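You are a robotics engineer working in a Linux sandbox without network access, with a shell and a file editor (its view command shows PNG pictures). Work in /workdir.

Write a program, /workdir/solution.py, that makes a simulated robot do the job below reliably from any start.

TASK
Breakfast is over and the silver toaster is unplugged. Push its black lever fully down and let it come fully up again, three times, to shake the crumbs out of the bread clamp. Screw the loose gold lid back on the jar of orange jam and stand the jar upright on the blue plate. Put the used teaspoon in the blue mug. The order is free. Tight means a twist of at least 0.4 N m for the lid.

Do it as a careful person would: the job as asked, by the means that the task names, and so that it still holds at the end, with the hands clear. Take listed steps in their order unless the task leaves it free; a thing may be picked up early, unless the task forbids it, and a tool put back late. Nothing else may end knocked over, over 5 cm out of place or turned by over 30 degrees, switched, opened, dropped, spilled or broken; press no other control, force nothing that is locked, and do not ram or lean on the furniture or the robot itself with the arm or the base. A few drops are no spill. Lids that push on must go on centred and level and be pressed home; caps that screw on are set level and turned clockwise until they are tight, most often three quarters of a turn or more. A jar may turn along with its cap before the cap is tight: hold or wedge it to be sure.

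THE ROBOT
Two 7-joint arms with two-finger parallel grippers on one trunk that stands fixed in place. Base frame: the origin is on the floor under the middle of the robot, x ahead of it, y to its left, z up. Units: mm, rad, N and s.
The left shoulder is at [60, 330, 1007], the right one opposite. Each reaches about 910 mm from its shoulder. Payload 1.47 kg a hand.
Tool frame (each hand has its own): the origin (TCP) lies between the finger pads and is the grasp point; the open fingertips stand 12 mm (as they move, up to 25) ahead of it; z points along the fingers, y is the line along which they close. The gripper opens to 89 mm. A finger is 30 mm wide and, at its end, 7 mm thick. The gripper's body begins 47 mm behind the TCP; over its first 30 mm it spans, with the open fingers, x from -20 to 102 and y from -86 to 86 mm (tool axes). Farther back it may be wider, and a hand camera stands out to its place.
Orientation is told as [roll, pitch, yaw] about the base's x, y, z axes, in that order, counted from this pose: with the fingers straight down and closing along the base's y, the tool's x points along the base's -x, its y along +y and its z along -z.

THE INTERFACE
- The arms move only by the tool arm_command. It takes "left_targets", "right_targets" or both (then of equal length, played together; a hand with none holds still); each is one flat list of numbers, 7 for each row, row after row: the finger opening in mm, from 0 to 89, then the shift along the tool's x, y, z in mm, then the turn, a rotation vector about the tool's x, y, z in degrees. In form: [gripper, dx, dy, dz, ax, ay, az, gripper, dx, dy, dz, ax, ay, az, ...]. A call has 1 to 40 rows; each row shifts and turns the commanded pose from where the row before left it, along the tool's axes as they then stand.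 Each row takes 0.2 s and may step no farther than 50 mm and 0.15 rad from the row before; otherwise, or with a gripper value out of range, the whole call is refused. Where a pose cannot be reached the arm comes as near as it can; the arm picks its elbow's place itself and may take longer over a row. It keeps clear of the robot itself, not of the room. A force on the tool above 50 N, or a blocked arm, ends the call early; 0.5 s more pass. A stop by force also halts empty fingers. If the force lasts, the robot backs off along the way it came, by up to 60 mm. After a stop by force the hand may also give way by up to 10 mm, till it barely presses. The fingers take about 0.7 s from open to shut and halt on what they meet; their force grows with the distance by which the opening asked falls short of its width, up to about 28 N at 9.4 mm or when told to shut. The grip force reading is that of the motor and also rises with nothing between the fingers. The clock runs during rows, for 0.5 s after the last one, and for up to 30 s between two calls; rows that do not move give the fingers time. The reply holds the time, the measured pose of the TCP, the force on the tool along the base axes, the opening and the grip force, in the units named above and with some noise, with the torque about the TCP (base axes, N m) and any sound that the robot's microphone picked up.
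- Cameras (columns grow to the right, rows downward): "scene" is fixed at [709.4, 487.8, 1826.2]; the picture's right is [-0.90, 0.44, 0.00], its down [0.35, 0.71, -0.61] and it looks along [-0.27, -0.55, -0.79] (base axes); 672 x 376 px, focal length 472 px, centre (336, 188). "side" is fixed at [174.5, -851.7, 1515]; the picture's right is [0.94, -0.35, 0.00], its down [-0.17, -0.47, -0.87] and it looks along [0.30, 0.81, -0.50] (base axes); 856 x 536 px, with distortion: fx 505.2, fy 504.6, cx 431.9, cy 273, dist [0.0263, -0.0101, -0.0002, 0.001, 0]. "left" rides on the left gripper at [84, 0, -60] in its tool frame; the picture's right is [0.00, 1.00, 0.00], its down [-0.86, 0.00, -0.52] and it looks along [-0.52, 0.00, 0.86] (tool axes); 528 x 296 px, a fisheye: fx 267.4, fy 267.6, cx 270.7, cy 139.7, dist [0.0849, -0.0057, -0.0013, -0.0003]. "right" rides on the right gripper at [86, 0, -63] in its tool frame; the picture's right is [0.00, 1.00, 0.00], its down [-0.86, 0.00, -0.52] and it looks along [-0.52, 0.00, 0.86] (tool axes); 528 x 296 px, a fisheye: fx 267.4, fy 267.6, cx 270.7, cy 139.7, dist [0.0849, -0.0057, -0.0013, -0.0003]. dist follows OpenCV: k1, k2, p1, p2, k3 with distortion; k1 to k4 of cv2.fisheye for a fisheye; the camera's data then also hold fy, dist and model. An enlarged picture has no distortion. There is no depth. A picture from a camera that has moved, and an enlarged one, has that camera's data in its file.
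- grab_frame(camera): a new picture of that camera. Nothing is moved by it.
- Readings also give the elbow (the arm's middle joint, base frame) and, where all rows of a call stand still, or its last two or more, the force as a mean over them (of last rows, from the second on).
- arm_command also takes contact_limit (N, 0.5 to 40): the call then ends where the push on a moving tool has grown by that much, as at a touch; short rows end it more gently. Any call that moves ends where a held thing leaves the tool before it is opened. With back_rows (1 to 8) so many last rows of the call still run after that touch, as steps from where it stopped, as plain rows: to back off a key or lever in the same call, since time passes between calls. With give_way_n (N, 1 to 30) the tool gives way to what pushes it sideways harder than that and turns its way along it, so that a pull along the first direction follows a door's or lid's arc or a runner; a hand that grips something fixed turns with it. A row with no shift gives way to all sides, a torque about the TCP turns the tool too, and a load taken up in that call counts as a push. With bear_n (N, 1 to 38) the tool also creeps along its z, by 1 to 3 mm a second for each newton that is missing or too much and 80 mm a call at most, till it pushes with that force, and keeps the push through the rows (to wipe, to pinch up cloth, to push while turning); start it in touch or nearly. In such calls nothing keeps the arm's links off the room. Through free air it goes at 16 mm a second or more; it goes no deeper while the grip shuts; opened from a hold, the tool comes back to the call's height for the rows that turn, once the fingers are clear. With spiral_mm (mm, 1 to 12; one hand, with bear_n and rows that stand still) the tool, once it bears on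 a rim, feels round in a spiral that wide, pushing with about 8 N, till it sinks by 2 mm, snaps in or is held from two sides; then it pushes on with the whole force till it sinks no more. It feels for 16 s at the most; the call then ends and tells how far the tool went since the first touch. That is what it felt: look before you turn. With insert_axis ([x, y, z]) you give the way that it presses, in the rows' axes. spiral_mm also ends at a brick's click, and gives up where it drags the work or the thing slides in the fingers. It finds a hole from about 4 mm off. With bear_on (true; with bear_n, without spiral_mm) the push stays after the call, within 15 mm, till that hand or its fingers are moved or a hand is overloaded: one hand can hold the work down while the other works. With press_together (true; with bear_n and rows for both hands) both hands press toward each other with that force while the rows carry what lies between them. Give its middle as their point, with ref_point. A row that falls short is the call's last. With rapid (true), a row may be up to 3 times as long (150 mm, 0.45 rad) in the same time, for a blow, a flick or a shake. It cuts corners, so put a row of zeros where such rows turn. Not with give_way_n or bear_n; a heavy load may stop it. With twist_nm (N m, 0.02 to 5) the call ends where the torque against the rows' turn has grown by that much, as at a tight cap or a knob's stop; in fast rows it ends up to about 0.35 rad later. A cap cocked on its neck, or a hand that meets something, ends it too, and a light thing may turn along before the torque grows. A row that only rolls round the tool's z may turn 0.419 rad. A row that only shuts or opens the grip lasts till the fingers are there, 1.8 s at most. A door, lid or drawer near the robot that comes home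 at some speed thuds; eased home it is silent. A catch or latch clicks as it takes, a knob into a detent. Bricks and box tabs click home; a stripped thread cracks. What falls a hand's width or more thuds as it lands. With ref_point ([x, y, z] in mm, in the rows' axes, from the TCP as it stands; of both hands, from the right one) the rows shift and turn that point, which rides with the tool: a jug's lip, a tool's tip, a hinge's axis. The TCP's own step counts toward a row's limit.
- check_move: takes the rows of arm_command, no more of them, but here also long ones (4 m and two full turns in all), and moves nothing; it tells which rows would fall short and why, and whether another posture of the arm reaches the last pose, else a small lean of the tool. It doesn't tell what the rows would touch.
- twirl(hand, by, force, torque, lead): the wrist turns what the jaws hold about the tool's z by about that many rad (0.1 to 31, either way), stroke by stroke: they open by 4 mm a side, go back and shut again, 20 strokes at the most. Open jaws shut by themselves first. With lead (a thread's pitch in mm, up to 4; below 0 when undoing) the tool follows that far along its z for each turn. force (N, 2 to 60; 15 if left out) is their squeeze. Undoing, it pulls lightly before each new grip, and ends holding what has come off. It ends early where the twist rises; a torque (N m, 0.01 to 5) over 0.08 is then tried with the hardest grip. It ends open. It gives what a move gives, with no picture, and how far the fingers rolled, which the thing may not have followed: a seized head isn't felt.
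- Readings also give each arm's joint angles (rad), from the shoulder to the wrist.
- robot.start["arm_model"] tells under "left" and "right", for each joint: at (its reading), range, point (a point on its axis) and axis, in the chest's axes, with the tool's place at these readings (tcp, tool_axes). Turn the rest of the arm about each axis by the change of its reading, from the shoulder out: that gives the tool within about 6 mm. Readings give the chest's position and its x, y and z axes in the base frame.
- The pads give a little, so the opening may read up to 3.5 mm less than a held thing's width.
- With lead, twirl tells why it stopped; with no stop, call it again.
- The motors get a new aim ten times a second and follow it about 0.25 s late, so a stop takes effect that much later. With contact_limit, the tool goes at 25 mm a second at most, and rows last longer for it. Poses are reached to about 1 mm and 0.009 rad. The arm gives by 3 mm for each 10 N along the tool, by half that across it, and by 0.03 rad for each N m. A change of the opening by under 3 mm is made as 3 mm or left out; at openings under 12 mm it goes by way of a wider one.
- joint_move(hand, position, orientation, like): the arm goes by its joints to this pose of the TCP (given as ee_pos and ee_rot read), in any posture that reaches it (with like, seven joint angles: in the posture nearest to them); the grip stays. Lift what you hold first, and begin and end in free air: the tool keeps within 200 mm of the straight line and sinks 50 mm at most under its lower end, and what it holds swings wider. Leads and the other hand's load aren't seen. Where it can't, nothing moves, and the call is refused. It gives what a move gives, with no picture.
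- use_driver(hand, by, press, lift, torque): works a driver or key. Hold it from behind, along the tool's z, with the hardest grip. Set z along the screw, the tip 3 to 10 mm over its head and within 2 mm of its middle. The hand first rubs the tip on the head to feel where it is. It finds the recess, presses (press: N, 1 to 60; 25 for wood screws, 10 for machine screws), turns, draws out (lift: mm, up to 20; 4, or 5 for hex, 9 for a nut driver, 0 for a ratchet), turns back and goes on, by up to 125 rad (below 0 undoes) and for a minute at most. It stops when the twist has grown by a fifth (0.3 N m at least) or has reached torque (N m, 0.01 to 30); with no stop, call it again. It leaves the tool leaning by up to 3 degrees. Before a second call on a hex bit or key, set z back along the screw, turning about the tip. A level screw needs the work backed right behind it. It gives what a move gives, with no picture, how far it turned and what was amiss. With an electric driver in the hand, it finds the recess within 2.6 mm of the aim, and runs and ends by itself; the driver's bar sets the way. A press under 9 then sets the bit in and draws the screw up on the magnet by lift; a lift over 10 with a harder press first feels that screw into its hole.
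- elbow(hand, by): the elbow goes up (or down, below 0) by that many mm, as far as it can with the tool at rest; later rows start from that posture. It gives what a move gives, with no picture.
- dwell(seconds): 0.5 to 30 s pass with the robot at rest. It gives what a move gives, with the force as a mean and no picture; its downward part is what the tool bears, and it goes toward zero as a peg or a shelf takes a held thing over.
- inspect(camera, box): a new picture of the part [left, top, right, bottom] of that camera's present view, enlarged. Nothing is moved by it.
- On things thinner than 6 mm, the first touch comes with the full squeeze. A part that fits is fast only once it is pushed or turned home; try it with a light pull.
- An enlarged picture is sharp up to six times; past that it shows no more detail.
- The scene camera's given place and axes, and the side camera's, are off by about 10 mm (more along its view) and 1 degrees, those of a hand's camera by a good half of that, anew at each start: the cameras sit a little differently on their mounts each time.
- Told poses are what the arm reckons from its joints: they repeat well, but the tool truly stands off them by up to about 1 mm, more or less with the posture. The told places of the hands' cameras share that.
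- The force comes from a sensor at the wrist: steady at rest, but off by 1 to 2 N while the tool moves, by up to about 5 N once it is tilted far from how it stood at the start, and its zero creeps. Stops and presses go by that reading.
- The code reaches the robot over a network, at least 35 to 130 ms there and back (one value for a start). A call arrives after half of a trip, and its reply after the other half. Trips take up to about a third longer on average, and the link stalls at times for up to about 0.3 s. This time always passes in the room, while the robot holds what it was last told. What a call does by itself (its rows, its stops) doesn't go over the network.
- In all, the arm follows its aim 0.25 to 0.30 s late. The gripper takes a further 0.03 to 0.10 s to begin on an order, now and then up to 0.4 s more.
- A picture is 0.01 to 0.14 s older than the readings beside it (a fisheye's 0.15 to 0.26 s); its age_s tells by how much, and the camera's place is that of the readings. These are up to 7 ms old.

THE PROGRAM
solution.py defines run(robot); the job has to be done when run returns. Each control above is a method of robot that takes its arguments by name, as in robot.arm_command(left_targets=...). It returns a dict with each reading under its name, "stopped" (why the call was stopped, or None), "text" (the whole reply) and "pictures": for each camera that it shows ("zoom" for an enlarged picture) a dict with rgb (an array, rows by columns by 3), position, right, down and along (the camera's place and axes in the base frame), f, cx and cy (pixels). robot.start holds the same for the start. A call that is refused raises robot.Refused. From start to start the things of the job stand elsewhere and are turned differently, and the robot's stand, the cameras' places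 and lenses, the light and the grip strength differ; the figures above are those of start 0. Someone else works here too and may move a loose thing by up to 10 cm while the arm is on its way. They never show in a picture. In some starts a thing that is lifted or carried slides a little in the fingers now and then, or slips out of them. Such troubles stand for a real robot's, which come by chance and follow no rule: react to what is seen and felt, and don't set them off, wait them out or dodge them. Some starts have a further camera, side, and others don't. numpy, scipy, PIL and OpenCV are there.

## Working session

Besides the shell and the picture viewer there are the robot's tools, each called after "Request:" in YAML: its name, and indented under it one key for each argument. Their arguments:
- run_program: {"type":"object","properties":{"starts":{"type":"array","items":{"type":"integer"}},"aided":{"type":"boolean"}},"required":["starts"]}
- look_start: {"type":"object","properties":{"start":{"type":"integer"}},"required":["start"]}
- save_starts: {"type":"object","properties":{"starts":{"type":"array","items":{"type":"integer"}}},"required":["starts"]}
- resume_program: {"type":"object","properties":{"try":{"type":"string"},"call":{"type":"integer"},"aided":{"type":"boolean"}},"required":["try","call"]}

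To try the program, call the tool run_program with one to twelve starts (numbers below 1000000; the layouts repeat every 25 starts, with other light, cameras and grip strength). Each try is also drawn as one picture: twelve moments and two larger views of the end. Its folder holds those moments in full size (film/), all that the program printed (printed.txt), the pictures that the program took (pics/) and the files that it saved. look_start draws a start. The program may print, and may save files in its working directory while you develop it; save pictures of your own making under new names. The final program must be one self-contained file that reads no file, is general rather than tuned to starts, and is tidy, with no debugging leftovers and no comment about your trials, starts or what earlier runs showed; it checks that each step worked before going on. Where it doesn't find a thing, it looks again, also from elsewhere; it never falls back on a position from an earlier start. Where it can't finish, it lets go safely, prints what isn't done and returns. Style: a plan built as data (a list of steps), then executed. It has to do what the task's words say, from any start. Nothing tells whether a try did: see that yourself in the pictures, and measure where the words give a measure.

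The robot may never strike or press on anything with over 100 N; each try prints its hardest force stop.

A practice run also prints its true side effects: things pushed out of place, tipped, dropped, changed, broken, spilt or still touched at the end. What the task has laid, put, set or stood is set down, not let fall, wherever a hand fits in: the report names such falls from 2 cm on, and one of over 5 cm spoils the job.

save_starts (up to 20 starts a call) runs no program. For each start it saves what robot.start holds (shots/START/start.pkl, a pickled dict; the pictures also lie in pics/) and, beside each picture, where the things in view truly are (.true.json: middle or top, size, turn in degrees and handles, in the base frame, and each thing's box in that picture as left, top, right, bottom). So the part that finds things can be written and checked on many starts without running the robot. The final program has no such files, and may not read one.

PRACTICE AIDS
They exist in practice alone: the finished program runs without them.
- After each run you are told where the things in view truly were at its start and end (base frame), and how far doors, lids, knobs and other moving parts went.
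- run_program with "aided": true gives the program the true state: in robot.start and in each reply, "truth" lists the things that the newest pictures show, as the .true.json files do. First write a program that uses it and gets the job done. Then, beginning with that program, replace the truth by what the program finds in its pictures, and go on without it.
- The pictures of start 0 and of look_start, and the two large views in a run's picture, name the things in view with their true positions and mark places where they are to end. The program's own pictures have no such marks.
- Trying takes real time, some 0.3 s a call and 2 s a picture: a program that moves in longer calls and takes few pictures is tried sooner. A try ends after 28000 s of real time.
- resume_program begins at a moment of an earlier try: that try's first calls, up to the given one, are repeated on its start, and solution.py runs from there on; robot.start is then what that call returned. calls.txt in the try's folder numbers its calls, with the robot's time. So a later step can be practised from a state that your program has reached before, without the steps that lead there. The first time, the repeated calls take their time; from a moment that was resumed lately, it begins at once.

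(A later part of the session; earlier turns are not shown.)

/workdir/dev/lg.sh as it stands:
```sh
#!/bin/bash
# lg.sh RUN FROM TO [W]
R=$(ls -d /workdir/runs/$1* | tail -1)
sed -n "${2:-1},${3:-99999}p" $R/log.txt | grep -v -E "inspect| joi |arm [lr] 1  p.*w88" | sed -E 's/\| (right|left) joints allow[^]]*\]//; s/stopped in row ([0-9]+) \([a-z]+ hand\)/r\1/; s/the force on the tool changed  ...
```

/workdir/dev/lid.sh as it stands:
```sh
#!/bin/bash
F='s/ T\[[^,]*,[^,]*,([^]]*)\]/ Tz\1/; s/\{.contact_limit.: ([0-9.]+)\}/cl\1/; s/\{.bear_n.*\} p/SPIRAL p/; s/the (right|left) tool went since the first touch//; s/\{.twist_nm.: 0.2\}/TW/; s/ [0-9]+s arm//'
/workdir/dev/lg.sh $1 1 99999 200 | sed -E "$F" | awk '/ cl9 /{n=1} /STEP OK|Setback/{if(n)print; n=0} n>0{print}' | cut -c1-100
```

Request:
run_program:
  starts: [57,82,60,61,54]
  aided: true

```text
start 57: the program ran to its end; ended at 228 s after 121 calls; force stops 0; side effects: none; picture: runs/021_start57/film.png
truly, at the start (base frame, mm): toaster lever middle [881.0, 70.0, 1041.0], slid to -0.0 (shut 0.0, open 76.0); apricot jam jar middle [631.0, -138.0, 966.0], turned 99.0 degrees; side plate top [466.0, 256.0, 921.0], turned 18.0 degrees; teaspoon middle [446.0, -305.0, 922.0], turned 123.0 degrees; mug blue top [579.0, -367.0, 922.0], turned 13.0 degrees; side plate middle [466.0, 256.0, 925.0], turned 18.0 degrees; lid middle [500.0, 20.0, 922.0], turned -90.0 degrees; mug middle [596.0, -363.0, 962.0], turned 13.0 degrees
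truly, at the end (base frame, mm): toaster lever middle [881.0, 70.0, 1041.0], slid to -0.0 (shut 0.0, open 76.0); apricot jam jar middle [631.0, -137.0, 966.0], turned 99.0 degrees; side plate top [466.0, 256.0, 921.0], turned 18.0 degrees; teaspoon middle [446.0, -305.0, 922.0], turned 123.0 degrees; mug blue top [579.0, -367.0, 922.0], turned 13.0 degrees; third tripod leg middle [405.0, 585.0, 958.0], turned to 2.7 degrees (shut 0.0, open 52.0); second tripod leg middle [408.0, 572.0, 928.0], turned to 2.2 degrees (shut 0.0, open 52.0); first tripod leg middle [404.0, 615.0, 930.0], turned to 7.7 degrees (shut 0.0, open 52.0); side plate middle [466.0, 256.0, 925.0], turned 18.0 degrees; mug middle [596.0, -363.0, 962.0], turned 13.0 degrees
truly, parts that move: toaster lever slides from 0 (shut) to 76 (open) mm: -0 at the start, -0 to -0 on the way, -0 at the end; third tripod leg turns from 0 (shut) to 52 (open) degrees: 2.7 at the start, 2.7 to 2.7 on the way, 2.7 at the end; second tripod leg turns from 0 (shut) to 52 (open) degrees: 2.2 at the start, 2.2 to 2.2 on the way, 2.2 at the end; first tripod leg turns from 0 (shut) to 52 (open) degrees: 7.7 at the start, 7.7 to 7.7 on the way, 7.7 at the end; kettle lid turns from 0 (shut) to 82 (open) degrees: -0 at the start, -0 to -0 on the way, -0 at the end; kettle switch turns from 0 (shut) to 14 (open) degrees: 0 at the start, 0 to 0 on the way, 0 at the end; toaster browning dial turns from 0 (shut) to 250 (open) degrees: 100 at the start, 100 to 100 on the way, 100 at the end; toaster cancel button slides from 0 (shut) to 2 (open) mm: -0 at the start, -0 to -0 on the way, -0 at the end
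The job is done.

start 82: the program ran to its end; ended at 262 s after 129 calls; force stops 0; side effects: none; picture: runs/021_start82/film.png
truly, at the start (base frame, mm): toaster lever middle [881.0, 70.0, 1041.0], slid to -0.0 (shut 0.0, open 76.0); apricot jam jar middle [631.0, -138.0, 966.0], turned 99.0 degrees; side plate top [466.0, 256.0, 921.0], turned 18.0 degrees; teaspoon middle [446.0, -305.0, 922.0], turned 123.0 degrees; mug blue top [579.0, -367.0, 922.0], turned 13.0 degrees; third tripod leg middle [405.0, 585.0, 958.0], turned to 2.7 degrees (shut 0.0, open 52.0); second tripod leg middle [408.0, 572.0, 928.0], turned to 2.2 degrees (shut 0.0, open 52.0); first tripod leg middle [404.0, 615.0, 930.0], turned to 7.7 degrees (shut 0.0, open 52.0); phone tripod middle [591.0, 610.0, 948.0], turned 97.0 degrees; side plate middle [466.0, 256.0, 925.0], turned 18.0 degrees; mug middle [596.0, -363.0, 962.0], turned 13.0 degrees
truly, at the end (base frame, mm): toaster lever middle [881.0, 70.0, 1041.0], slid to -0.0 (shut 0.0, open 76.0); apricot jam jar middle [630.0, -138.0, 966.0], turned 98.0 degrees; side plate top [466.0, 256.0, 921.0], turned 18.0 degrees; teaspoon middle [446.0, -305.0, 922.0], turned 123.0 degrees; mug blue top [579.0, -367.0, 922.0], turned 13.0 degrees; third tripod leg middle [405.0, 585.0, 958.0], turned to 2.7 degrees (shut 0.0, open 52.0); second tripod leg middle [408.0, 572.0, 928.0], turned to 2.2 degrees (shut 0.0, open 52.0); first tripod leg middle [404.0, 615.0, 930.0], turned to 7.7 degrees (shut 0.0, open 52.0); side plate middle [466.0, 256.0, 925.0], turned 18.0 degrees; mug middle [596.0, -363.0, 962.0], turned 13.0 degrees
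truly, parts that move: toaster lever slides from 0 (shut) to 76 (open) mm: -0 at the start, -0 to -0 on the way, -0 at the end; third tripod leg turns from 0 (shut) to 52 (open) degrees: 2.7 at the start, 2.7 to 2.7 on the way, 2.7 at the end; second tripod leg turns from 0 (shut) to 52 (open) degrees: 2.2 at the start, 2.2 to 2.2 on the way, 2.2 at the end; first tripod leg turns from 0 (shut) to 52 (open) degrees: 7.7 at the start, 7.7 to 7.7 on the way, 7.7 at the end; kettle lid turns from 0 (shut) to 82 (open) degrees: -0 at the start, -0 to -0 on the way, -0 at the end; kettle switch turns from 0 (shut) to 14 (open) degrees: 0 at the start, 0 to 0 on the way, 0 at the end; toaster browning dial turns from 0 (shut) to 250 (open) degrees: 100 at the start, 100 to 100 on the way, 100 at the end; toaster cancel button slides from 0 (shut) to 2 (open) mm: -0 at the start, -0 to -0 on the way, -0 at the end
The job is done.

start 60: the program ran to its end; ended at 217 s after 116 calls; force stops 0; side effects: none; picture: runs/021_start60/film.png
truly, at the start (base frame, mm): toaster lever middle [831.0, 20.0, 1041.0], slid to -0.0 (shut 0.0, open 76.0); apricot jam jar middle [572.0, -194.0, 966.0], turned 45.0 degrees; side plate top [432.0, 200.0, 921.0], turned 86.0 degrees; teaspoon middle [700.0, -189.0, 922.0], turned 130.0 degrees; mug blue top [608.0, -378.0, 922.0], turned 60.0 degrees; lid middle [450.0, -30.0, 922.0], turned -90.0 degrees; side plate middle [432.0, 200.0, 925.0], turned 86.0 degrees; mug middle [617.0, -362.0, 962.0], turned 60.0 degrees
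truly, at the end (base frame, mm): toaster lever middle [831.0, 20.0, 1041.0], slid to -0.0 (shut 0.0, open 76.0); apricot jam jar middle [572.0, -194.0, 966.0], turned 44.0 degrees; side plate top [432.0, 200.0, 921.0], turned 86.0 degrees; teaspoon middle [700.0, -189.0, 922.0], turned 130.0 degrees; mug blue top [608.0, -378.0, 922.0], turned 60.0 degrees; third tripod leg middle [355.0, 535.0, 958.0], turned to 2.7 degrees (shut 0.0, open 52.0); second tripod leg middle [358.0, 522.0, 928.0], turned to 2.2 degrees (shut 0.0, open 52.0); first tripod leg middle [354.0, 565.0, 930.0], turned to 7.7 degrees (shut 0.0, open 52.0); phone tripod middle [541.0, 560.0, 948.0], turned 97.0 degrees; side plate middle [432.0, 200.0, 925.0], turned 86.0 degrees; lid middle [572.0, -194.0, 1015.0], turned 10.0 degrees
truly, parts that move: toaster lever slides from 0 (shut) to 76 (open) mm: -0 at the start, -0 to -0 on the way, -0 at the end; third tripod leg turns from 0 (shut) to 52 (open) degrees: 2.7 at the start, 2.7 to 2.7 on the way, 2.7 at the end; second tripod leg turns from 0 (shut) to 52 (open) degrees: 2.2 at the start, 2.2 to 2.2 on the way, 2.2 at the end; first tripod leg turns from 0 (shut) to 52 (open) degrees: 7.7 at the start, 7.7 to 7.7 on the way, 7.7 at the end; toaster browning dial turns from 0 (shut) to 250 (open) degrees: 100 at the start, 100 to 100 on the way, 100 at the end; kettle switch turns from 0 (shut) to 14 (open) degrees: 0 at the start, 0 to 0 on the way, 0 at the end; kettle lid turns from 0 (shut) to 82 (open) degrees: -0 at the start, -0 to -0 on the way, -0 at the end; toaster cancel button slides from 0 (shut) to 2 (open) mm: -0 at the start, -0 to -0 on the way, -0 at the end
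The job is done.

start 61: the program ran to its end; ended at 229 s after 119 calls; force stops 0; side effects: none; picture: runs/021_start61/film.png
truly, at the start (base frame, mm): toaster lever middle [831.0, 120.0, 1041.0], slid to -0.0 (shut 0.0, open 76.0); apricot jam jar middle [572.0, 82.0, 966.0], turned 135.0 degrees; side plate top [439.0, 290.0, 921.0], turned 105.0 degrees; teaspoon middle [614.0, -160.0, 922.0], turned -62.0 degrees; mug blue top [756.0, -186.0, 922.0], turned 173.0 degrees; lid middle [450.0, 70.0, 922.0], turned -90.0 degrees; side plate middle [439.0, 290.0, 925.0], turned 105.0 degrees
truly, at the end (base frame, mm): toaster lever middle [831.0, 120.0, 1041.0], slid to -0.0 (shut 0.0, open 76.0); apricot jam jar middle [571.0, 83.0, 966.0], turned 135.0 degrees; side plate top [439.0, 290.0, 921.0], turned 105.0 degrees; teaspoon middle [614.0, -160.0, 922.0], turned -62.0 degrees; mug blue top [756.0, -186.0, 922.0], turned 173.0 degrees; third tripod leg middle [355.0, 635.0, 958.0], turned to 2.7 degrees (shut 0.0, open 52.0); second tripod leg middle [358.0, 622.0, 928.0], turned to 2.2 degrees (shut 0.0, open 52.0); side plate middle [439.0, 290.0, 925.0], turned 105.0 degrees; first tripod leg middle [354.0, 665.0, 930.0], turned to 7.7 degrees (shut 0.0, open 52.0)
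truly, parts that move: toaster lever slides from 0 (shut) to 76 (open) mm: -0 at the start, -0 to -0 on the way, -0 at the end; third tripod leg turns from 0 (shut) to 52 (open) degrees: 2.7 at the start, 2.7 to 2.7 on the way, 2.7 at the end; second tripod leg turns from 0 (shut) to 52 (open) degrees: 2.2 at the start, 2.2 to 2.2 on the way, 2.2 at the end; first tripod leg turns from 0 (shut) to 52 (open) degrees: 7.7 at the start, 7.7 to 7.7 on the way, 7.7 at the end; kettle switch turns from 0 (shut) to 14 (open) degrees: 0 at the start, 0 to 0 on the way, 0 at the end; kettle lid turns from 0 (shut) to 82 (open) degrees: -0 at the start, -0 to -0 on the way, -0 at the end; toaster browning dial turns from 0 (shut) to 250 (open) degrees: 100 at the start, 100 to 100 on the way, 100 at the end; toaster cancel button slides from 0 (shut) to 2 (open) mm: -0 at the start, -0 to -0 on the way, -0 at the end
The job is done.

start 54: the program ran to its end; ended at 223 s after 120 calls; force stops 0; side effects: none; picture: runs/021_start54/film.png
truly, at the start (base frame, mm): toaster lever middle [831.0, 120.0, 1041.0], slid to -0.0 (shut 0.0, open 76.0); apricot jam jar middle [556.0, -75.0, 966.0], turned -38.0 degrees; side plate top [421.0, 359.0, 921.0], turned -83.0 degrees; teaspoon middle [468.0, -240.0, 922.0], turned 147.0 degrees; mug blue top [738.0, -223.0, 922.0], turned -89.0 degrees; lid middle [450.0, 70.0, 922.0], turned -90.0 degrees; side plate middle [421.0, 359.0, 925.0], turned -83.0 degrees
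truly, at the end (base frame, mm): toaster lever middle [831.0, 120.0, 1041.0], slid to -0.0 (shut 0.0, open 76.0); apricot jam jar middle [555.0, -76.0, 966.0], turned -38.0 degrees; side plate top [421.0, 359.0, 921.0], turned -83.0 degrees; teaspoon middle [468.0, -240.0, 922.0], turned 147.0 degrees; mug blue top [738.0, -223.0, 922.0], turned -89.0 degrees; side plate middle [421.0, 359.0, 925.0], turned -83.0 degrees; third tripod leg middle [355.0, 635.0, 958.0], turned to 2.7 degrees (shut 0.0, open 52.0); second tripod leg middle [358.0, 622.0, 928.0], turned to 2.2 degrees (shut 0.0, open 52.0); first tripod leg middle [354.0, 665.0, 930.0], turned to 7.7 degrees (shut 0.0, open 52.0)
truly, parts that move: toaster lever slides from 0 (shut) to 76 (open) mm: -0 at the start, -0 to -0 on the way, -0 at the end; third tripod leg turns from 0 (shut) to 52 (open) degrees: 2.7 at the start, 2.7 to 2.7 on the way, 2.7 at the end; second tripod leg turns from 0 (shut) to 52 (open) degrees: 2.2 at the start, 2.2 to 2.2 on the way, 2.2 at the end; first tripod leg turns from 0 (shut) to 52 (open) degrees: 7.7 at the start, 7.7 to 7.7 on the way, 7.7 at the end; kettle switch turns from 0 (shut) to 14 (open) degrees: 0 at the start, 0 to 0 on the way, 0 at the end; kettle lid turns from 0 (shut) to 82 (open) degrees: -0 at the start, -0 to -0 on the way, -0 at the end; toaster browning dial turns from 0 (shut) to 250 (open) degrees: 100 at the start, 100 to 100 on the way, 100 at the end; toaster cancel button slides from 0 (shut) to 2 (open) mm: -0 at the start, -0 to -0 on the way, -0 at the end
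The job is done.
```

```bash
cd /workdir; for s in 57 82 60 61 54; do echo "--- $s"; dev/lid.sh 021_start$s | awk '/w7[12]/{exit} {print}' | grep -E "cl9|SPIRAL|TW| [lr] 6 |Setb"; done
```

```text
--- 57
#73 r 17 cl9 p[630.1,-138.6,1034.6] F[-0.4,1.1,-0.9] Tz0.0 w60.5 STOP r14: touch
#74 r 5 SPIRAL p[630.2,-135.3,1034.6] F[2.6,-3.8,6.8] Tz-0.08 w60.5   : [-0.1,3.6,-0.2]
#80 r 16 TW p[631.5,-136.7,1033.9] F[-1.6,-1.3,5.1] Tz0.04 w60.5  
#81 r 6  p[631.9,-137.3,1036.3] F[-1.6,-2.2,-7.7] Tz0.05 w60.5  
--- 82
#73 r 17 cl9 p[631.9,-139.0,1039.7] F[-0.4,-0.4,1.1] Tz-0.01 w60.5 STOP r13: touch
#74 r 5 SPIRAL p[629.2,-137.2,1036.7] F[-4.0,-2.3,9.8] Tz0.01 w60.5   : [-2.7,1.8,-2.9]
#79 r 16 TW p[629.6,-136.9,1037.4] F[3.0,-0.2,3.8] Tz0.02 w60.5  
#80 r 6  p[629.2,-136.9,1042.9] F[1.1,0.2,0.0] Tz0.0 w60.5  
#83 r 12 cl9 p[629.3,-137.0,1037.2] F[-0.1,-0.3,1.2] Tz0.0 w60.5 STOP r8: touch
#84 r 5 SPIRAL p[631.2,-132.4,1035.2] F[0.3,-1.8,7.8] Tz0.05 w60.5   : [1.5,4.6,-1.8]
#89 r 16 TW p[630.6,-134.7,1034.7] F[-0.4,-2.4,4.6] Tz0.05 w60.5  
#90 r 6  p[630.3,-135.8,1035.8] F[1.1,-2.7,-5.8] Tz0.01 w60.5  
--- 60
#71 r 17 cl9 p[572.6,-196.8,1040.6] F[0.2,-0.2,0.8] Tz-0.01 w61.2 STOP r13: touch
#72 r 5 SPIRAL p[571.6,-193.9,1032.5] F[-0.6,-0.3,1.2] Tz-0.01 w61.2 STOP r5: it sank and bears agai
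#74 r 16 TW p[571.8,-193.3,1032.0] F[-0.3,0.3,4.2] Tz0.04 w61.2  
#75 r 6  p[572.0,-194.0,1035.1] F[1.2,-0.2,-8.5] Tz-0.05 w61.2  
--- 61
#71 l 17 cl9 p[571.2,82.4,1032.7] F[-0.2,0.7,0.9] Tz0.02 w60.5 STOP r16: touch
#73 l 16 TW p[570.7,82.5,1032.2] F[0.1,-0.2,5.1] Tz0.07 w60.5  
#74 l 6  p[570.9,82.7,1035.4] F[1.5,-0.5,-8.3] Tz0.05 w60.5  
--- 54
#72 r 17 cl9 p[559.2,-80.1,1045.0] F[0.2,-0.4,1.5] Tz0.02 w60.8 STOP r10: touch
#73 r 5 SPIRAL p[556.9,-76.6,1036.8] F[1.1,0.1,0.7] Tz0.01 w60.8 STOP r5: it sank and bears again,or
#75 r 16 TW p[556.8,-76.4,1036.5] F[-1.7,-1.8,5.0] Tz0.07 w60.8  
#76 r 6  p[556.9,-76.7,1039.1] F[-0.4,-1.1,-9.2] Tz0.02 w60.8  
```

```bash
cd /workdir; ls; wc -l src/*.py; cat dev/mk.sh; cat src/a_base.py src/b_arm.py
```

```text
dev
pics
runs
shots
solution.py
src
start0
  103 src/a_base.py
  208 src/b_arm.py
  116 src/c_view.py
  116 src/d_round.py
   90 src/e_outline.py
  335 src/f_plan.py
  354 src/g_job.py
   44 src/h_main.py
 1366 total
#!/bin/bash
cd /workdir; cat src/*.py dev/wrap.py > solution.py; python -c "import solution" && rm -rf __pycache__
import collections
import contextlib
import functools
import itertools
from collections.abc import Callable
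from dataclasses import dataclass, field, replace

import cv2
import numpy as np
from scipy import ndimage, optimize
from scipy.spatial import cKDTree
from scipy.spatial.transform import Rotation

UP = np.array([0.0, 0.0, 1.0])
TOOL_AT_ZERO = np.diag([-1.0, 1.0, -1.0])
OPEN, SHUT = 89.0, 0.0
MOST_ROWS = 40


class Failed(Exception):
    """A step did not work this time."""


# ---------------------------------------------------------------- geometry

def heading(degrees):
    return np.array([np.cos(np.radians(degrees)), np.sin(np.radians(degrees)), 0.0])


def bearing(vector):
    return np.degrees(np.arctan2(vector[1], vector[0]))


def wrap(degrees):
    return (degrees + 180) % 360 - 180


def at(xy, z):
    return np.array([xy[0], xy[1], z], float)


def gap(a, b):
    """Distance between two points, seen from above."""
    return np.hypot(a[0] - b[0], a[1] - b[1])


def turn(vector):
    return Rotation.from_rotvec(vector).as_matrix()


def turn_between(a, b):
    """Rotation vector, in a's axes, that takes the orientation a to b."""
    return Rotation.from_matrix(a.T @ b).as_rotvec()


def pointing(azimuth, down=90.0, roll=0.0):
    """Tool axes with the fingers toward an azimuth, `down` degrees under the horizon.

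    Unrolled, the camera is on top; with the fingers straight down it is toward the azimuth.
    """
    z = heading(azimuth) * np.cos(np.radians(down)) - UP * np.sin(np.radians(down))
    y = heading(azimuth - 90)
    return np.c_[np.cross(y, z), y, z] @ turn(UP * np.radians(roll))


def fingertip(opening):
    """How far the fingertips stand ahead of the TCP; the fingers swing on 55 mm links."""
    return np.sqrt(55.0 ** 2 - (opening / 2 - 9.0) ** 2) - 30.0


def between(start, end, shares):
    """Poses at these shares of the straight way between two poses."""
    spin = turn_between(start[1], end[1])
    return [(start[0] + s * (end[0] - start[0]), start[1] @ turn(s * spin)) for s in shares]


def even_shares(start, end, step, angle):
    """Shares that cut the way between two poses into even pieces of at most so many mm and rad."""
    spin = np.linalg.norm(turn_between(start[1], end[1]))
    count = int(np.ceil(max(np.linalg.norm(end[0] - start[0]) / step, spin / angle, 1e-3)))
    return np.arange(1, count + 1) / count


def way_through(poses, step, angle):
    """Closely spaced poses on the straight ways through the given ones, without the first."""
    return [pose for start, end in itertools.pairwise(poses)
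            for pose in between(start, end, even_shares(start, end, step, angle))]


def shifted(pose, shift):
    return pose[0] + shift, pose[1]


def level_with(pose, other):
    """The pose at the other one's height."""
    return at(pose[0], other[0][2]), pose[1]


def backed(pose, distance):
    """The pose drawn back along the fingers."""
    return pose[0] - distance * pose[1][:, 2], pose[1]


# ---------------------------------------------------------------- the arms

class Chain:
    """Kinematics of one arm, from the model that the robot gives."""

    def __init__(self, start, name):
        model = start["arm_model"][name]
        chest, origin = np.array(start["chest axes"]).T, np.array(start["chest position"])
        self.zero = np.array(model["at"])
        self.low, self.high = np.array(model["range"]).T
        self.points = np.array(model["point"]) @ chest.T + origin
        self.axes = np.array(model["axis"]) @ chest.T
        self.axes /= np.linalg.norm(self.axes, axis=1)[:, None]
        self.tcp = chest @ model["tcp"] + origin
        self.tool = Rotation.from_matrix(chest @ np.array(model["tool_axes"]).T).as_matrix()
        self.shoulder = self.points[0]
        self.side = np.sign(self.shoulder[1])

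    def forward(self, joints):
        """TCP, tool axes, and each joint's point and axis."""
        rot, shift = np.eye(3), np.zeros(3)
        points, axes = np.empty((7, 3)), np.empty((7, 3))
        for i, step in enumerate(turn(self.axes * (joints - self.zero)[:, None])):
            points[i], axes[i] = rot @ self.points[i] + shift, rot @ self.axes[i]
            rot = rot @ step
            shift = points[i] - rot @ self.points[i]
        return rot @ self.tcp + shift, rot @ self.tool, points, axes

    def solve(self, pose, joints, rounds=40):
        """Joint angles for a pose, reached from the given ones; None if there are none."""
        for _ in range(rounds):
            pos, rot, points, axes = self.forward(joints)
            error = np.r_[(pose[0] - pos) / 500, rot @ turn_between(rot, pose[1])]
            if np.abs(error).max() < 2e-3:
                return joints
            jac = np.r_[np.cross(axes, pos - points).T / 500, axes.T]
            step = jac.T @ np.linalg.solve(jac @ jac.T + 3e-4 * np.eye(6), error)
            step *= min(1.0, 0.5 / np.abs(step).max())
            joints = np.clip(joints + step, self.low + 0.08, self.high - 0.08)
        return None

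    def postures(self, pose):
        """Elbow-up postures for a pose, with the wrist swung to either side or not at all."""
        base, found = -self.side * np.radians(bearing(pose[0] - self.shoulder)), []
        for swing, roll in itertools.product((0.0, 1.6, -1.6), (0.0, 2.2, -2.2)):
            joints = self.solve(pose, np.array([base, 0.2, 0.0, 1.6, swing, 1.2, roll]))
            if joints is None or max(abs(joints[0] - base), abs(joints[2])) > 1.2 or not 0.25 < joints[5] < 2.7:
                continue
            if all(np.abs(joints - other).max() > 0.4 for other in found):
                found.append(joints)
                yield joints

    def trace(self, joints, poses):
        """The postures met on straight ways through these poses; None if the arm can't follow."""
        passed = [joints]
        for pose in way_through(poses, 35, 0.2):
            joints = self.solve(pose, passed[-1], 8)
            if joints is None or np.abs(joints - passed[-1]).max() > 0.6 or joints[5] < 0.2:
                return None
            passed.append(joints)
        return passed

    def stretch(self, pose):
        """How far the hand's root is from the shoulder; the arm is straight at about 725."""
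        return np.linalg.norm(backed(pose, 269)[0] - self.shoulder)

    def drawn_in(self, pose, z):
        """The pose at another height, as much nearer to the shoulder as an easy reach asks."""
        pose, inward = (at(pose[0], z), pose[1]), heading(bearing(self.shoulder - pose[0]))
        while self.stretch(pose) > 680 and gap(pose[0], self.shoulder) > 250:
            pose = shifted(pose, 10 * inward)
        return pose

    def link_balls(self, joints):
        """Balls (x, y, z, radius) that cover the wrist, the forearm and the elbow."""
        pos, rot, points, axes = self.forward(joints)
        wrist, outward = points[5], axes[5] * self.side
        back = axes[4] * np.sign(axes[4] @ (points[3] - wrist))
        centres = [pos - 250 * rot[:, 2], wrist - 25 * outward, wrist + 62 * outward,
                   wrist + 68 * outward + 70 * back, wrist + 30 * outward + 150 * back,
                   wrist + 220 * back, points[3]]
        return np.c_[centres, [45, 48, 48, 40, 45, 48, 60]]


@dataclass
class Load:
    name: str
    width: float
    picked: int


class Arm:
    """One arm with its gripper: readings, and moves to poses in the base frame.

    `trail` lists the poses that lead back to free air. While the hand carries something,
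    `load` is that thing's name, its width and the place in the trail where it was picked up.
    """

    def __init__(self, robot, readings, name):
        self.robot, self.readings, self.name = robot, readings, name
        self.chain = Chain(robot.start, name)
        self.aim = self.pose
        self.opening = min(OPEN, self.width)
        self.trail, self.load = [], None

    def read(self, key):
        return np.array(self.readings[f"{self.name}_{key}"], float)

    @property
    def pose(self):
        return self.read("ee_pos"), Rotation.from_euler("xyz", self.read("ee_rot")).as_matrix() @ TOOL_AT_ZERO

    @property
    def pos(self):
        return self.read("ee_pos")

    @property
    def joints(self):
        return self.read("joint angles")

    @property
    def width(self):
        return float(self.read("width"))

    @property
    def has_load(self):
        return self.load is not None and self.width > max(1.0, self.load.width - 5)

    def take_up(self, name):
        self.load = Load(name, self.width, len(self.trail))

    def play(self, poses, **options):
        """Send one row for each pose. Returns why the arm was stopped, or None."""
        for first in range(0, len(poses), MOST_ROWS):
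            rows = []
            for pos, rot in poses[first:first + MOST_ROWS]:
                rows += [self.opening, *(self.aim[1].T @ (pos - self.aim[0])),
                         *np.degrees(turn_between(self.aim[1], rot))]
                self.aim = pos, rot
            reply = self.robot.arm_command(**{f"{self.name}_targets": [float(x) for x in rows]}, **options)
            self.readings.update(reply)
            if reply["stopped"] or "bear_n" in options:
                self.aim = self.pose
            if reply["stopped"]:
                return reply["stopped"]
        return None

    def move(self, *poses, step=45.0):
        """Go straight through free air from pose to pose, with soft starts and ends."""
        for pose in poses:
            self.trail.append(self.aim)
            for tolerance in (3, 8):
                shares = even_shares(self.aim, pose, step / 1.6, 0.09)
                if stopped := self.play(between(self.aim, pose, (1 - np.cos(np.pi * shares)) / 2)):
                    raise Failed(f"the {self.name} arm was stopped: {stopped}")
                if np.linalg.norm(self.pos - pose[0]) < tolerance:
                    break
                self.aim = self.pose
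            else:
                raise Failed(f"the {self.name} arm fell short")

    def feel(self, pose, force, step=4.0):
        """Go slowly toward a pose. True if something was touched on the way."""
        self.trail.append(self.aim)
        step = max(step, np.linalg.norm(pose[0] - self.aim[0]) / (MOST_ROWS - 1))
        stopped = self.play(way_through([self.aim, pose], step, 0.1), contact_limit=force)
        if self.load and not self.has_load:
            raise Failed(f"the {self.load.name} slipped out of the fingers")
        return bool(stopped)

    def ease(self, unloaded):
        """Give way till the force on the tool is about the unloaded one."""
        for _ in range(4):
            push = self.read("force") - unloaded
            if np.linalg.norm(push) > 2:
                self.play([shifted(self.aim, 0.5 * push)])
        self.aim = self.pose

    def pull(self, distance):
        """Rise by so much and come back. Returns the upward force on the tool at the top."""
        start = self.aim
        self.play([shifted(start, share * distance * UP) for share in (0.3, 0.6, 1, 1, 1, 1)])
        force = self.read("force")[2]
        self.play([start] * 2)
        return force

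    def rest(self, rows=2, **options):
        return self.play([self.aim] * rows, **options)

    def grip(self, opening):
        self.opening = float(opening)
        self.rest(1)
        return self.width

    def swing(self, pose, joints):
        """Go by the joints to a pose, in the given posture."""
        angles = Rotation.from_matrix(pose[1] @ TOOL_AT_ZERO).as_euler("xyz")
        try:
            reply = self.robot.joint_move(hand=self.name, position=[float(x) for x in pose[0]],
                                          orientation=angles.tolist(), like=joints.tolist())
        except self.robot.Refused as refusal:
            raise Failed(f"the {self.name} arm can't get there: {refusal}")
        self.readings.update(reply)
        self.aim, self.trail = self.pose if reply["stopped"] else pose, []
        if reply["stopped"]:
            raise Failed(f"the {self.name} arm was stopped: {reply['stopped']}")
```

```bash
cd /workdir; cat src/g_job.py
```

```text
# ---------------------------------------------------------------- the job

WIDTHS = {"jar": (66, 76), "lid": (56, 64), "spoon": (1, 12)}
TIGHT_TWIST, LEAST_TURN = 0.55, 150.0
LEVER_STROKES = 3

# For the left hand; mirrored for the right one: x, y, height, azimuth, degrees down.
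PARKING = (300, 430, 1280, 110, 90)
LOOKOUTS = ((400, 60, 1280, 180, 90), (400, 330, 1280, 205, 90), (520, 260, 1210, 90, 90),
            (600, 300, 1260, 0, 55), (560, 20, 1260, -25, 55))
LOOKOUT_SHIFTS = ((0, 0, 0, 0, 0), (-30, 50, 0, 15, 0), (20, -40, -30, -15, 0), (-40, 100, -20, 0, -10))


def screwed(pose, degrees):
    """The pose of a hand that has turned the lid so far down its thread."""
    return pose[0] - degrees / 360 * LID_PITCH * UP, turn(-np.radians(degrees) * UP) @ pose[1]


class Job:
    """What the robot knows and has done so far, and the steps that it can take."""

    def __init__(self, robot):
        readings = dict(robot.start)
        self.robot = robot
        self.arms = [Arm(robot, readings, name) for name in ("left", "right")]
        self.kitchen = Kitchen()
        self.mounts = {arm.name: np.zeros(6) for arm in self.arms}
        self.felt_level = None
        self.setbacks, self.missed_at = 0, {}
        self.lid_tightened = self.spoon_let_go = False
        self.lid_turned = self.lever_strokes = 0

    # ------------------------------------------------------------ looking

    def look(self, arm):
        height, width = self.robot.start["pictures"][arm.name]["rgb"].shape[:2]
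        box = [int(0.21 * width), int(0.07 * height), int(0.815 * width), int(0.91 * height)]
        arm.rest(1)
        view = View(self.robot.inspect(camera=arm.name, box=box)["pictures"]["zoom"], arm)
        view.mount(self.mounts[arm.name])
        return view

    def survey(self):
        """Look over the counter with both hands, from other places after each setback, and find everything."""
        views, shift = [], np.array(LOOKOUT_SHIFTS[self.setbacks % len(LOOKOUT_SHIFTS)])
        self.kitchen.places.clear()
        self.go_to(self.arms[0], PARKING)
        for arm in self.arms[::-1]:
            for lookout in LOOKOUTS:
                with contextlib.suppress(Failed):
                    self.go_to(arm, lookout + shift)
                    views.append(self.look(arm))
            self.go_to(arm, PARKING)
        if self.felt_level is None:
            self.take_in(views)
            self.feel_counter()
        self.take_in(views)

    def take_in(self, views):
        self.mounts, level, bare = calibrate(views, self.felt_level)
        self.kitchen = find_things(views, level, bare)

    def feel_counter(self):
        route = self.plan(feeling_routes(self.kitchen, self.arms), "a bare spot")
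        arm, touch = route.arm, route.legs[0].poses[-1]
        self.set_out(route, SHUT)
        if not arm.feel(shifted(touch, -10 * UP), 3, 2) or abs(arm.pos[2] - touch[0][2]) > 8:
            raise Failed("the counter was not felt where it was seen")
        self.felt_level = arm.pos[2] - fingertip(SHUT) - 0.5
        self.withdraw()

    def miss(self, name):
        """A close look doesn't show a thing: a setback, unless a new survey has since found it right there again."""
        place, before = self.kitchen[name], self.missed_at.get(name)
        if before is None or gap(place, before) > 8:
            self.missed_at[name] = place
            raise Failed(f"the {name} is not seen where it was")

    def find_again(self, arm, name, tolerance=15.0):
        """Look at a thing from where the hand is, and note its place; it must be near where it was."""
        new = find_near(self.look(arm), self.kitchen, name)
        if new is None or gap(new, self.kitchen[name]) > tolerance:
            self.miss(name)
        else:
            self.kitchen.places[name] = new
        return self.kitchen[name]

    def see_in_place(self, arm, name):
        """From so close that only part of a round thing shows: check that it is still in its place."""
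        view, foot = self.look(arm), self.kitchen[name]
        if (rim_fit(view, foot) if name == "mug" else round_fit([view], ROUND[name], foot)) < 0.2:
            self.miss(name)

    # ------------------------------------------------------------ moving

    def go_to(self, arm, place):
        x, y, z, azimuth, down = place
        pose = np.array([x, arm.chain.side * y, z], float), pointing(arm.chain.side * azimuth, down)
        if np.linalg.norm(arm.pos - pose[0]) < 5:
            return
        postures = list(arm.chain.postures(pose))
        if not postures:
            raise Failed(f"the {arm.name} arm has no posture for that place")
        arm.swing(pose, min(postures, key=lambda joints: np.abs(joints - arm.joints).sum()))

    def plan(self, routes, purpose):
        route = choose(self.kitchen, routes)
        if route is None:
            raise Failed(f"there is no clear way to {purpose}")
        return route

    def set_out(self, route, opening):
        arm = route.arm
        arm.grip(opening)
        try:
            arm.swing(route.entry, route.joints)
        except Failed:
            self.go_to(arm, LOOKOUTS[2])
            arm.swing(route.entry, route.joints)
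        arm.move(route.legs[0].poses[0])

    def reach(self, route, name, opening=OPEN):
        """Come up to a thing in stages, and look at each whether it is still there."""
        arm, planned = route.arm, self.kitchen[name]
        self.set_out(route, opening)
        for pose in route.legs[0].poses[1:]:
            if arm.feel(shifted(pose, self.find_again(arm, name) - planned), 4):
                raise Failed(f"the hand touched something on its way to the {name}")

    def take(self, route, name, seen_by=None):
        self.reach(route, seen_by or name)
        self.see_in_place(route.arm, seen_by or name)
        self.grasp(route.arm, name)

    def grasp(self, arm, name):
        low, high = WIDTHS[name]
        if not low < arm.grip(SHUT) < high:
            raise Failed(f"the fingers missed the {name}")

    def release(self, arm, opening=OPEN):
        """Open the fingers. The way back to free air now leads along them, and up."""
        arm.load = None
        arm.grip(opening)
        clear = backed(arm.aim, 55)
        arm.trail = [arm.chain.drawn_in(clear, max(clear[0][2], self.kitchen.level + SAFE_HEIGHT)), clear]

    def put_back(self, arm):
        """Take the load back along its way, and set it down where it was picked up."""
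        picked, *way = arm.trail[arm.load.picked:] or [arm.aim]
        arm.move(*way[::-1], step=25)
        arm.feel(shifted(picked, -3 * UP), 3, 2)

    def withdraw(self):
        """Leave everything standing safely, and park both hands."""
        for arm in sorted(self.arms, key=lambda arm: arm.load is not None):
            if arm.load:
                opening = min(OPEN, arm.load.width + 25)
                with contextlib.suppress(Failed):
                    if arm.has_load:
                        self.put_back(arm)
                self.release(arm, opening)
            elif arm.opening == SHUT and arm.width > 1:
                arm.grip(min(OPEN, arm.width + 25))
            for pose in arm.trail[::-1]:
                with contextlib.suppress(Failed):
                    arm.move(pose)
            with contextlib.suppress(Failed):
                self.go_to(arm, PARKING)
            arm.grip(OPEN)

    def take_jar(self, route):
        self.take(route, "jar", "lid" if self.kitchen.lid_on_jar else "jar")
        route.arm.take_up("jar")

    def take_spoon(self, route):
        """Pinch the handle with the fingertips just clear of the counter."""
        arm = route.arm
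        self.reach(route, "spoon", SPOON_OPENING)
        arm.move(shifted(arm.aim, 3 * UP))
        arm.grip(22)
        if not arm.feel(shifted(arm.aim, -10 * UP), 3, 1.5):
            raise Failed("the counter was not felt beside the spoon")
        arm.move(shifted(arm.aim, 0.7 * UP))
        self.grasp(arm, "spoon")
        arm.take_up("spoon")

    def set_down(self, route, onto=None):
        """Carry the load low along a route, and set it down by feel."""
        arm, (risen, over, down) = route.arm, route.legs[1].poses
        arm.move(level_with(arm.aim, risen), over, step=25)
        if onto:
            self.see_in_place(arm, onto)
        if not arm.feel(shifted(down, -6 * UP), 3, 2):
            raise Failed(f"the {arm.load.name} found nothing to rest on")
        self.release(arm, min(OPEN, arm.width + 20))

    # ------------------------------------------------------------ steps

    def make_room_for_jar(self):
        route = route_to_work_spot(self.kitchen, self.arms)
        if route is None:
            raise Failed("there is no spot where both hands can work on the jar")
        self.take_jar(route)
        self.set_down(route)

    def serve_jar(self):
        route = self.plan(jar_routes(self.kitchen, self.arms, self.kitchen["plate"] + PLATE_FLOOR * UP), "the plate")
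        self.take_jar(route)
        self.set_down(route, onto="plate")

    def screw_on_lid(self):
        """One hand holds the jar on the counter; the other sets the lid on it and turns it."""
        routes = screwing_routes(self.kitchen, self.arms)
        if routes is None:
            raise Failed("the hands can't both get at the jar")
        hold, screw = routes
        arm, holder, seat = screw.arm, hold.arm, screw.legs[2].poses[1]
        if self.kitchen.lid_on_jar:
            self.take(hold, "jar")
            self.take(screw, "lid")
            arm.take_up("lid")
        else:
            self.take(screw, "lid")
            arm.take_up("lid")
            arm.move(*screw.legs[1].poses, step=30)
            self.take(hold, "jar")
            jar, closing = self.kitchen["jar"], holder.pose[1][:, 1]
            neck = jar + closing * (closing @ (holder.pos - jar)), arm.aim[1]
            arm.move(level_with(neck, arm.aim), level_with(neck, shifted(seat, 22 * UP)), step=25)
            self.lid_turned = 0.0
        self.start_thread(arm, seat)
        try:
            self.tighten_lid(arm, (at(arm.aim[0], seat[0][2]), seat[1]))
        finally:
            self.release(arm, 72)

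    def turn_lid(self, arm, degrees):
        """Turn the lid clockwise along its thread. True if the twist stopped it on the way."""
        start = arm.aim
        stopped = arm.play([screwed(start, part) for part in np.linspace(0, degrees, 17)[1:]], twist_nm=0.2)
        self.lid_turned += wrap(bearing(start[1][:, 0]) - bearing(arm.pose[1][:, 0]))
        return bool(stopped)

    def start_thread(self, arm, seat):
        """Lower the lid on the neck, feel round if it stays on the rim, turn it under a push, and try a pull."""
        unloaded = arm.read("force")
        for _ in range(3):
            arm.feel(level_with(arm.aim, shifted(seat, -12 * UP)), 9, 2)
            if arm.pos[2] > seat[0][2] + 2.5:
                arm.rest(5, bear_n=10, spiral_mm=7)
                arm.ease(unloaded)
            start, turned = (arm.aim[0], seat[1]), self.lid_turned
            arm.play(way_through([arm.aim, shifted(start, -3.5 * UP)], 2, 0.09))
            jammed = self.turn_lid(arm, STROKE / 2)
            if (not jammed or self.lid_turned > LEAST_TURN) and arm.pull(9) < unloaded[2] - 2.5:
                arm.load = None
                return
            arm.play(way_through([arm.aim, start, shifted(start, 6 * UP)], 2, 0.09))
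            self.lid_turned = turned
        raise Failed("the lid does not catch the jar's thread")

    def tighten_lid(self, arm, seat):
        """Turn the lid in strokes till it stops, then little by little till the twist is enough."""
        snug = False
        for _ in range(10):
            arm.grip(72)
            arm.move(shifted(seat, -min(self.lid_turned / 360, 1) * LID_PITCH * UP))
            arm.rest(2)
            unloaded, start = arm.read("ft_torque")[2], arm.aim
            self.grasp(arm, "lid")
            if snug:
                break
            snug = self.turn_lid(arm, STROKE)
        if not snug or self.lid_turned < LEAST_TURN:
            raise Failed("the lid does not run down its thread as it should")
        for degrees in np.arange(1.5, STROKE / 2, 1.5):
            arm.play([screwed(start, degrees)] * 3)
            if arm.read("ft_torque")[2] - unloaded > TIGHT_TWIST:
                self.lid_tightened = True
                return
        raise Failed("the lid's twist stays too low")

    def work_lever(self):
        """Push the lever to its end stop, go up with it, and see that it is back at the top."""
        route = self.plan(lever_routes(self.kitchen, self.arms), "the lever")
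        arm, planned = route.arm, self.kitchen["lever"]
        self.set_out(route, SHUT)
        shift = self.find_again(arm, "lever") - planned
        lookout, way_back = arm.aim, list(arm.trail)
        near, over, _, bottom = (shifted(pose, shift) for pose in route.legs[0].poses[1:] + route.legs[1].poses)
        while self.lever_strokes < LEVER_STROKES:
            arm.move(near)
            unloaded = arm.read("force")[2]
            if arm.feel(over, 4) or arm.feel(bottom, 12):
                raise Failed("the hand met something before the lever was down")
            for depth in range(3, 19, 3):
                arm.play([shifted(bottom, -depth * UP)])
                if arm.read("force")[2] - unloaded > 8:
                    break
            if abs(arm.pos[2] - bottom[0][2]) > 7:
                raise Failed("the lever's end stop was not felt")
            arm.move(over, step=15)
            arm.move(near, lookout)
            arm.trail = list(way_back)
            self.find_again(arm, "lever", 4)
            self.lever_strokes += 1

    def make_room_for_spoon(self):
        route = route_to_lay_spoon(self.kitchen, self.arms)
        if route is None:
            raise Failed("there is no way to bring the spoon out in the open")
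        self.take_spoon(route)
        self.set_down(route)

    def put_spoon_in_mug(self):
        route = self.plan(spoon_routes(self.kitchen, self.arms), "the spoon and the mug")
        arm, planned = route.arm, self.kitchen["mug"]
        self.take_spoon(route)
        arm.move(level_with(arm.aim, route.legs[1].poses[0]), *route.legs[1].poses[1:], step=30)
        shift = self.find_again(arm, "mug") - planned
        over, inside = (shifted(pose, shift) for pose in route.legs[2].poses[:2])
        arm.move(over, step=25)
        arm.feel(shifted(inside, -5 * UP), 2.5, 3)
        if arm.pos[2] > inside[0][2] + 25:
            raise Failed("the spoon did not reach the mug's bottom")
        self.see_in_place(arm, "mug")
        self.release(arm, 22)
        self.spoon_let_go = True

    # ------------------------------------------------------------ what holds now

    def lid_is_tight(self):
        return self.lid_tightened and self.kitchen.lid_on_jar

    def jar_has_room(self):
        with contextlib.suppress(Failed):
            return self.lid_is_tight() or screwing_routes(self.kitchen, self.arms) is not None
        return False

    def jar_is_served(self):
        return self.kitchen.stands_on("jar", "plate", 25)

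    def lever_is_worked(self):
        return self.lever_strokes >= LEVER_STROKES

    def spoon_has_room(self):
        with contextlib.suppress(Failed):
            return self.spoon_is_in_mug() or choose(self.kitchen, spoon_routes(self.kitchen, self.arms)) is not None
        return False

    def spoon_is_in_mug(self):
        return self.spoon_let_go and "mug" in self.kitchen.places and "spoon" not in self.kitchen.places
```

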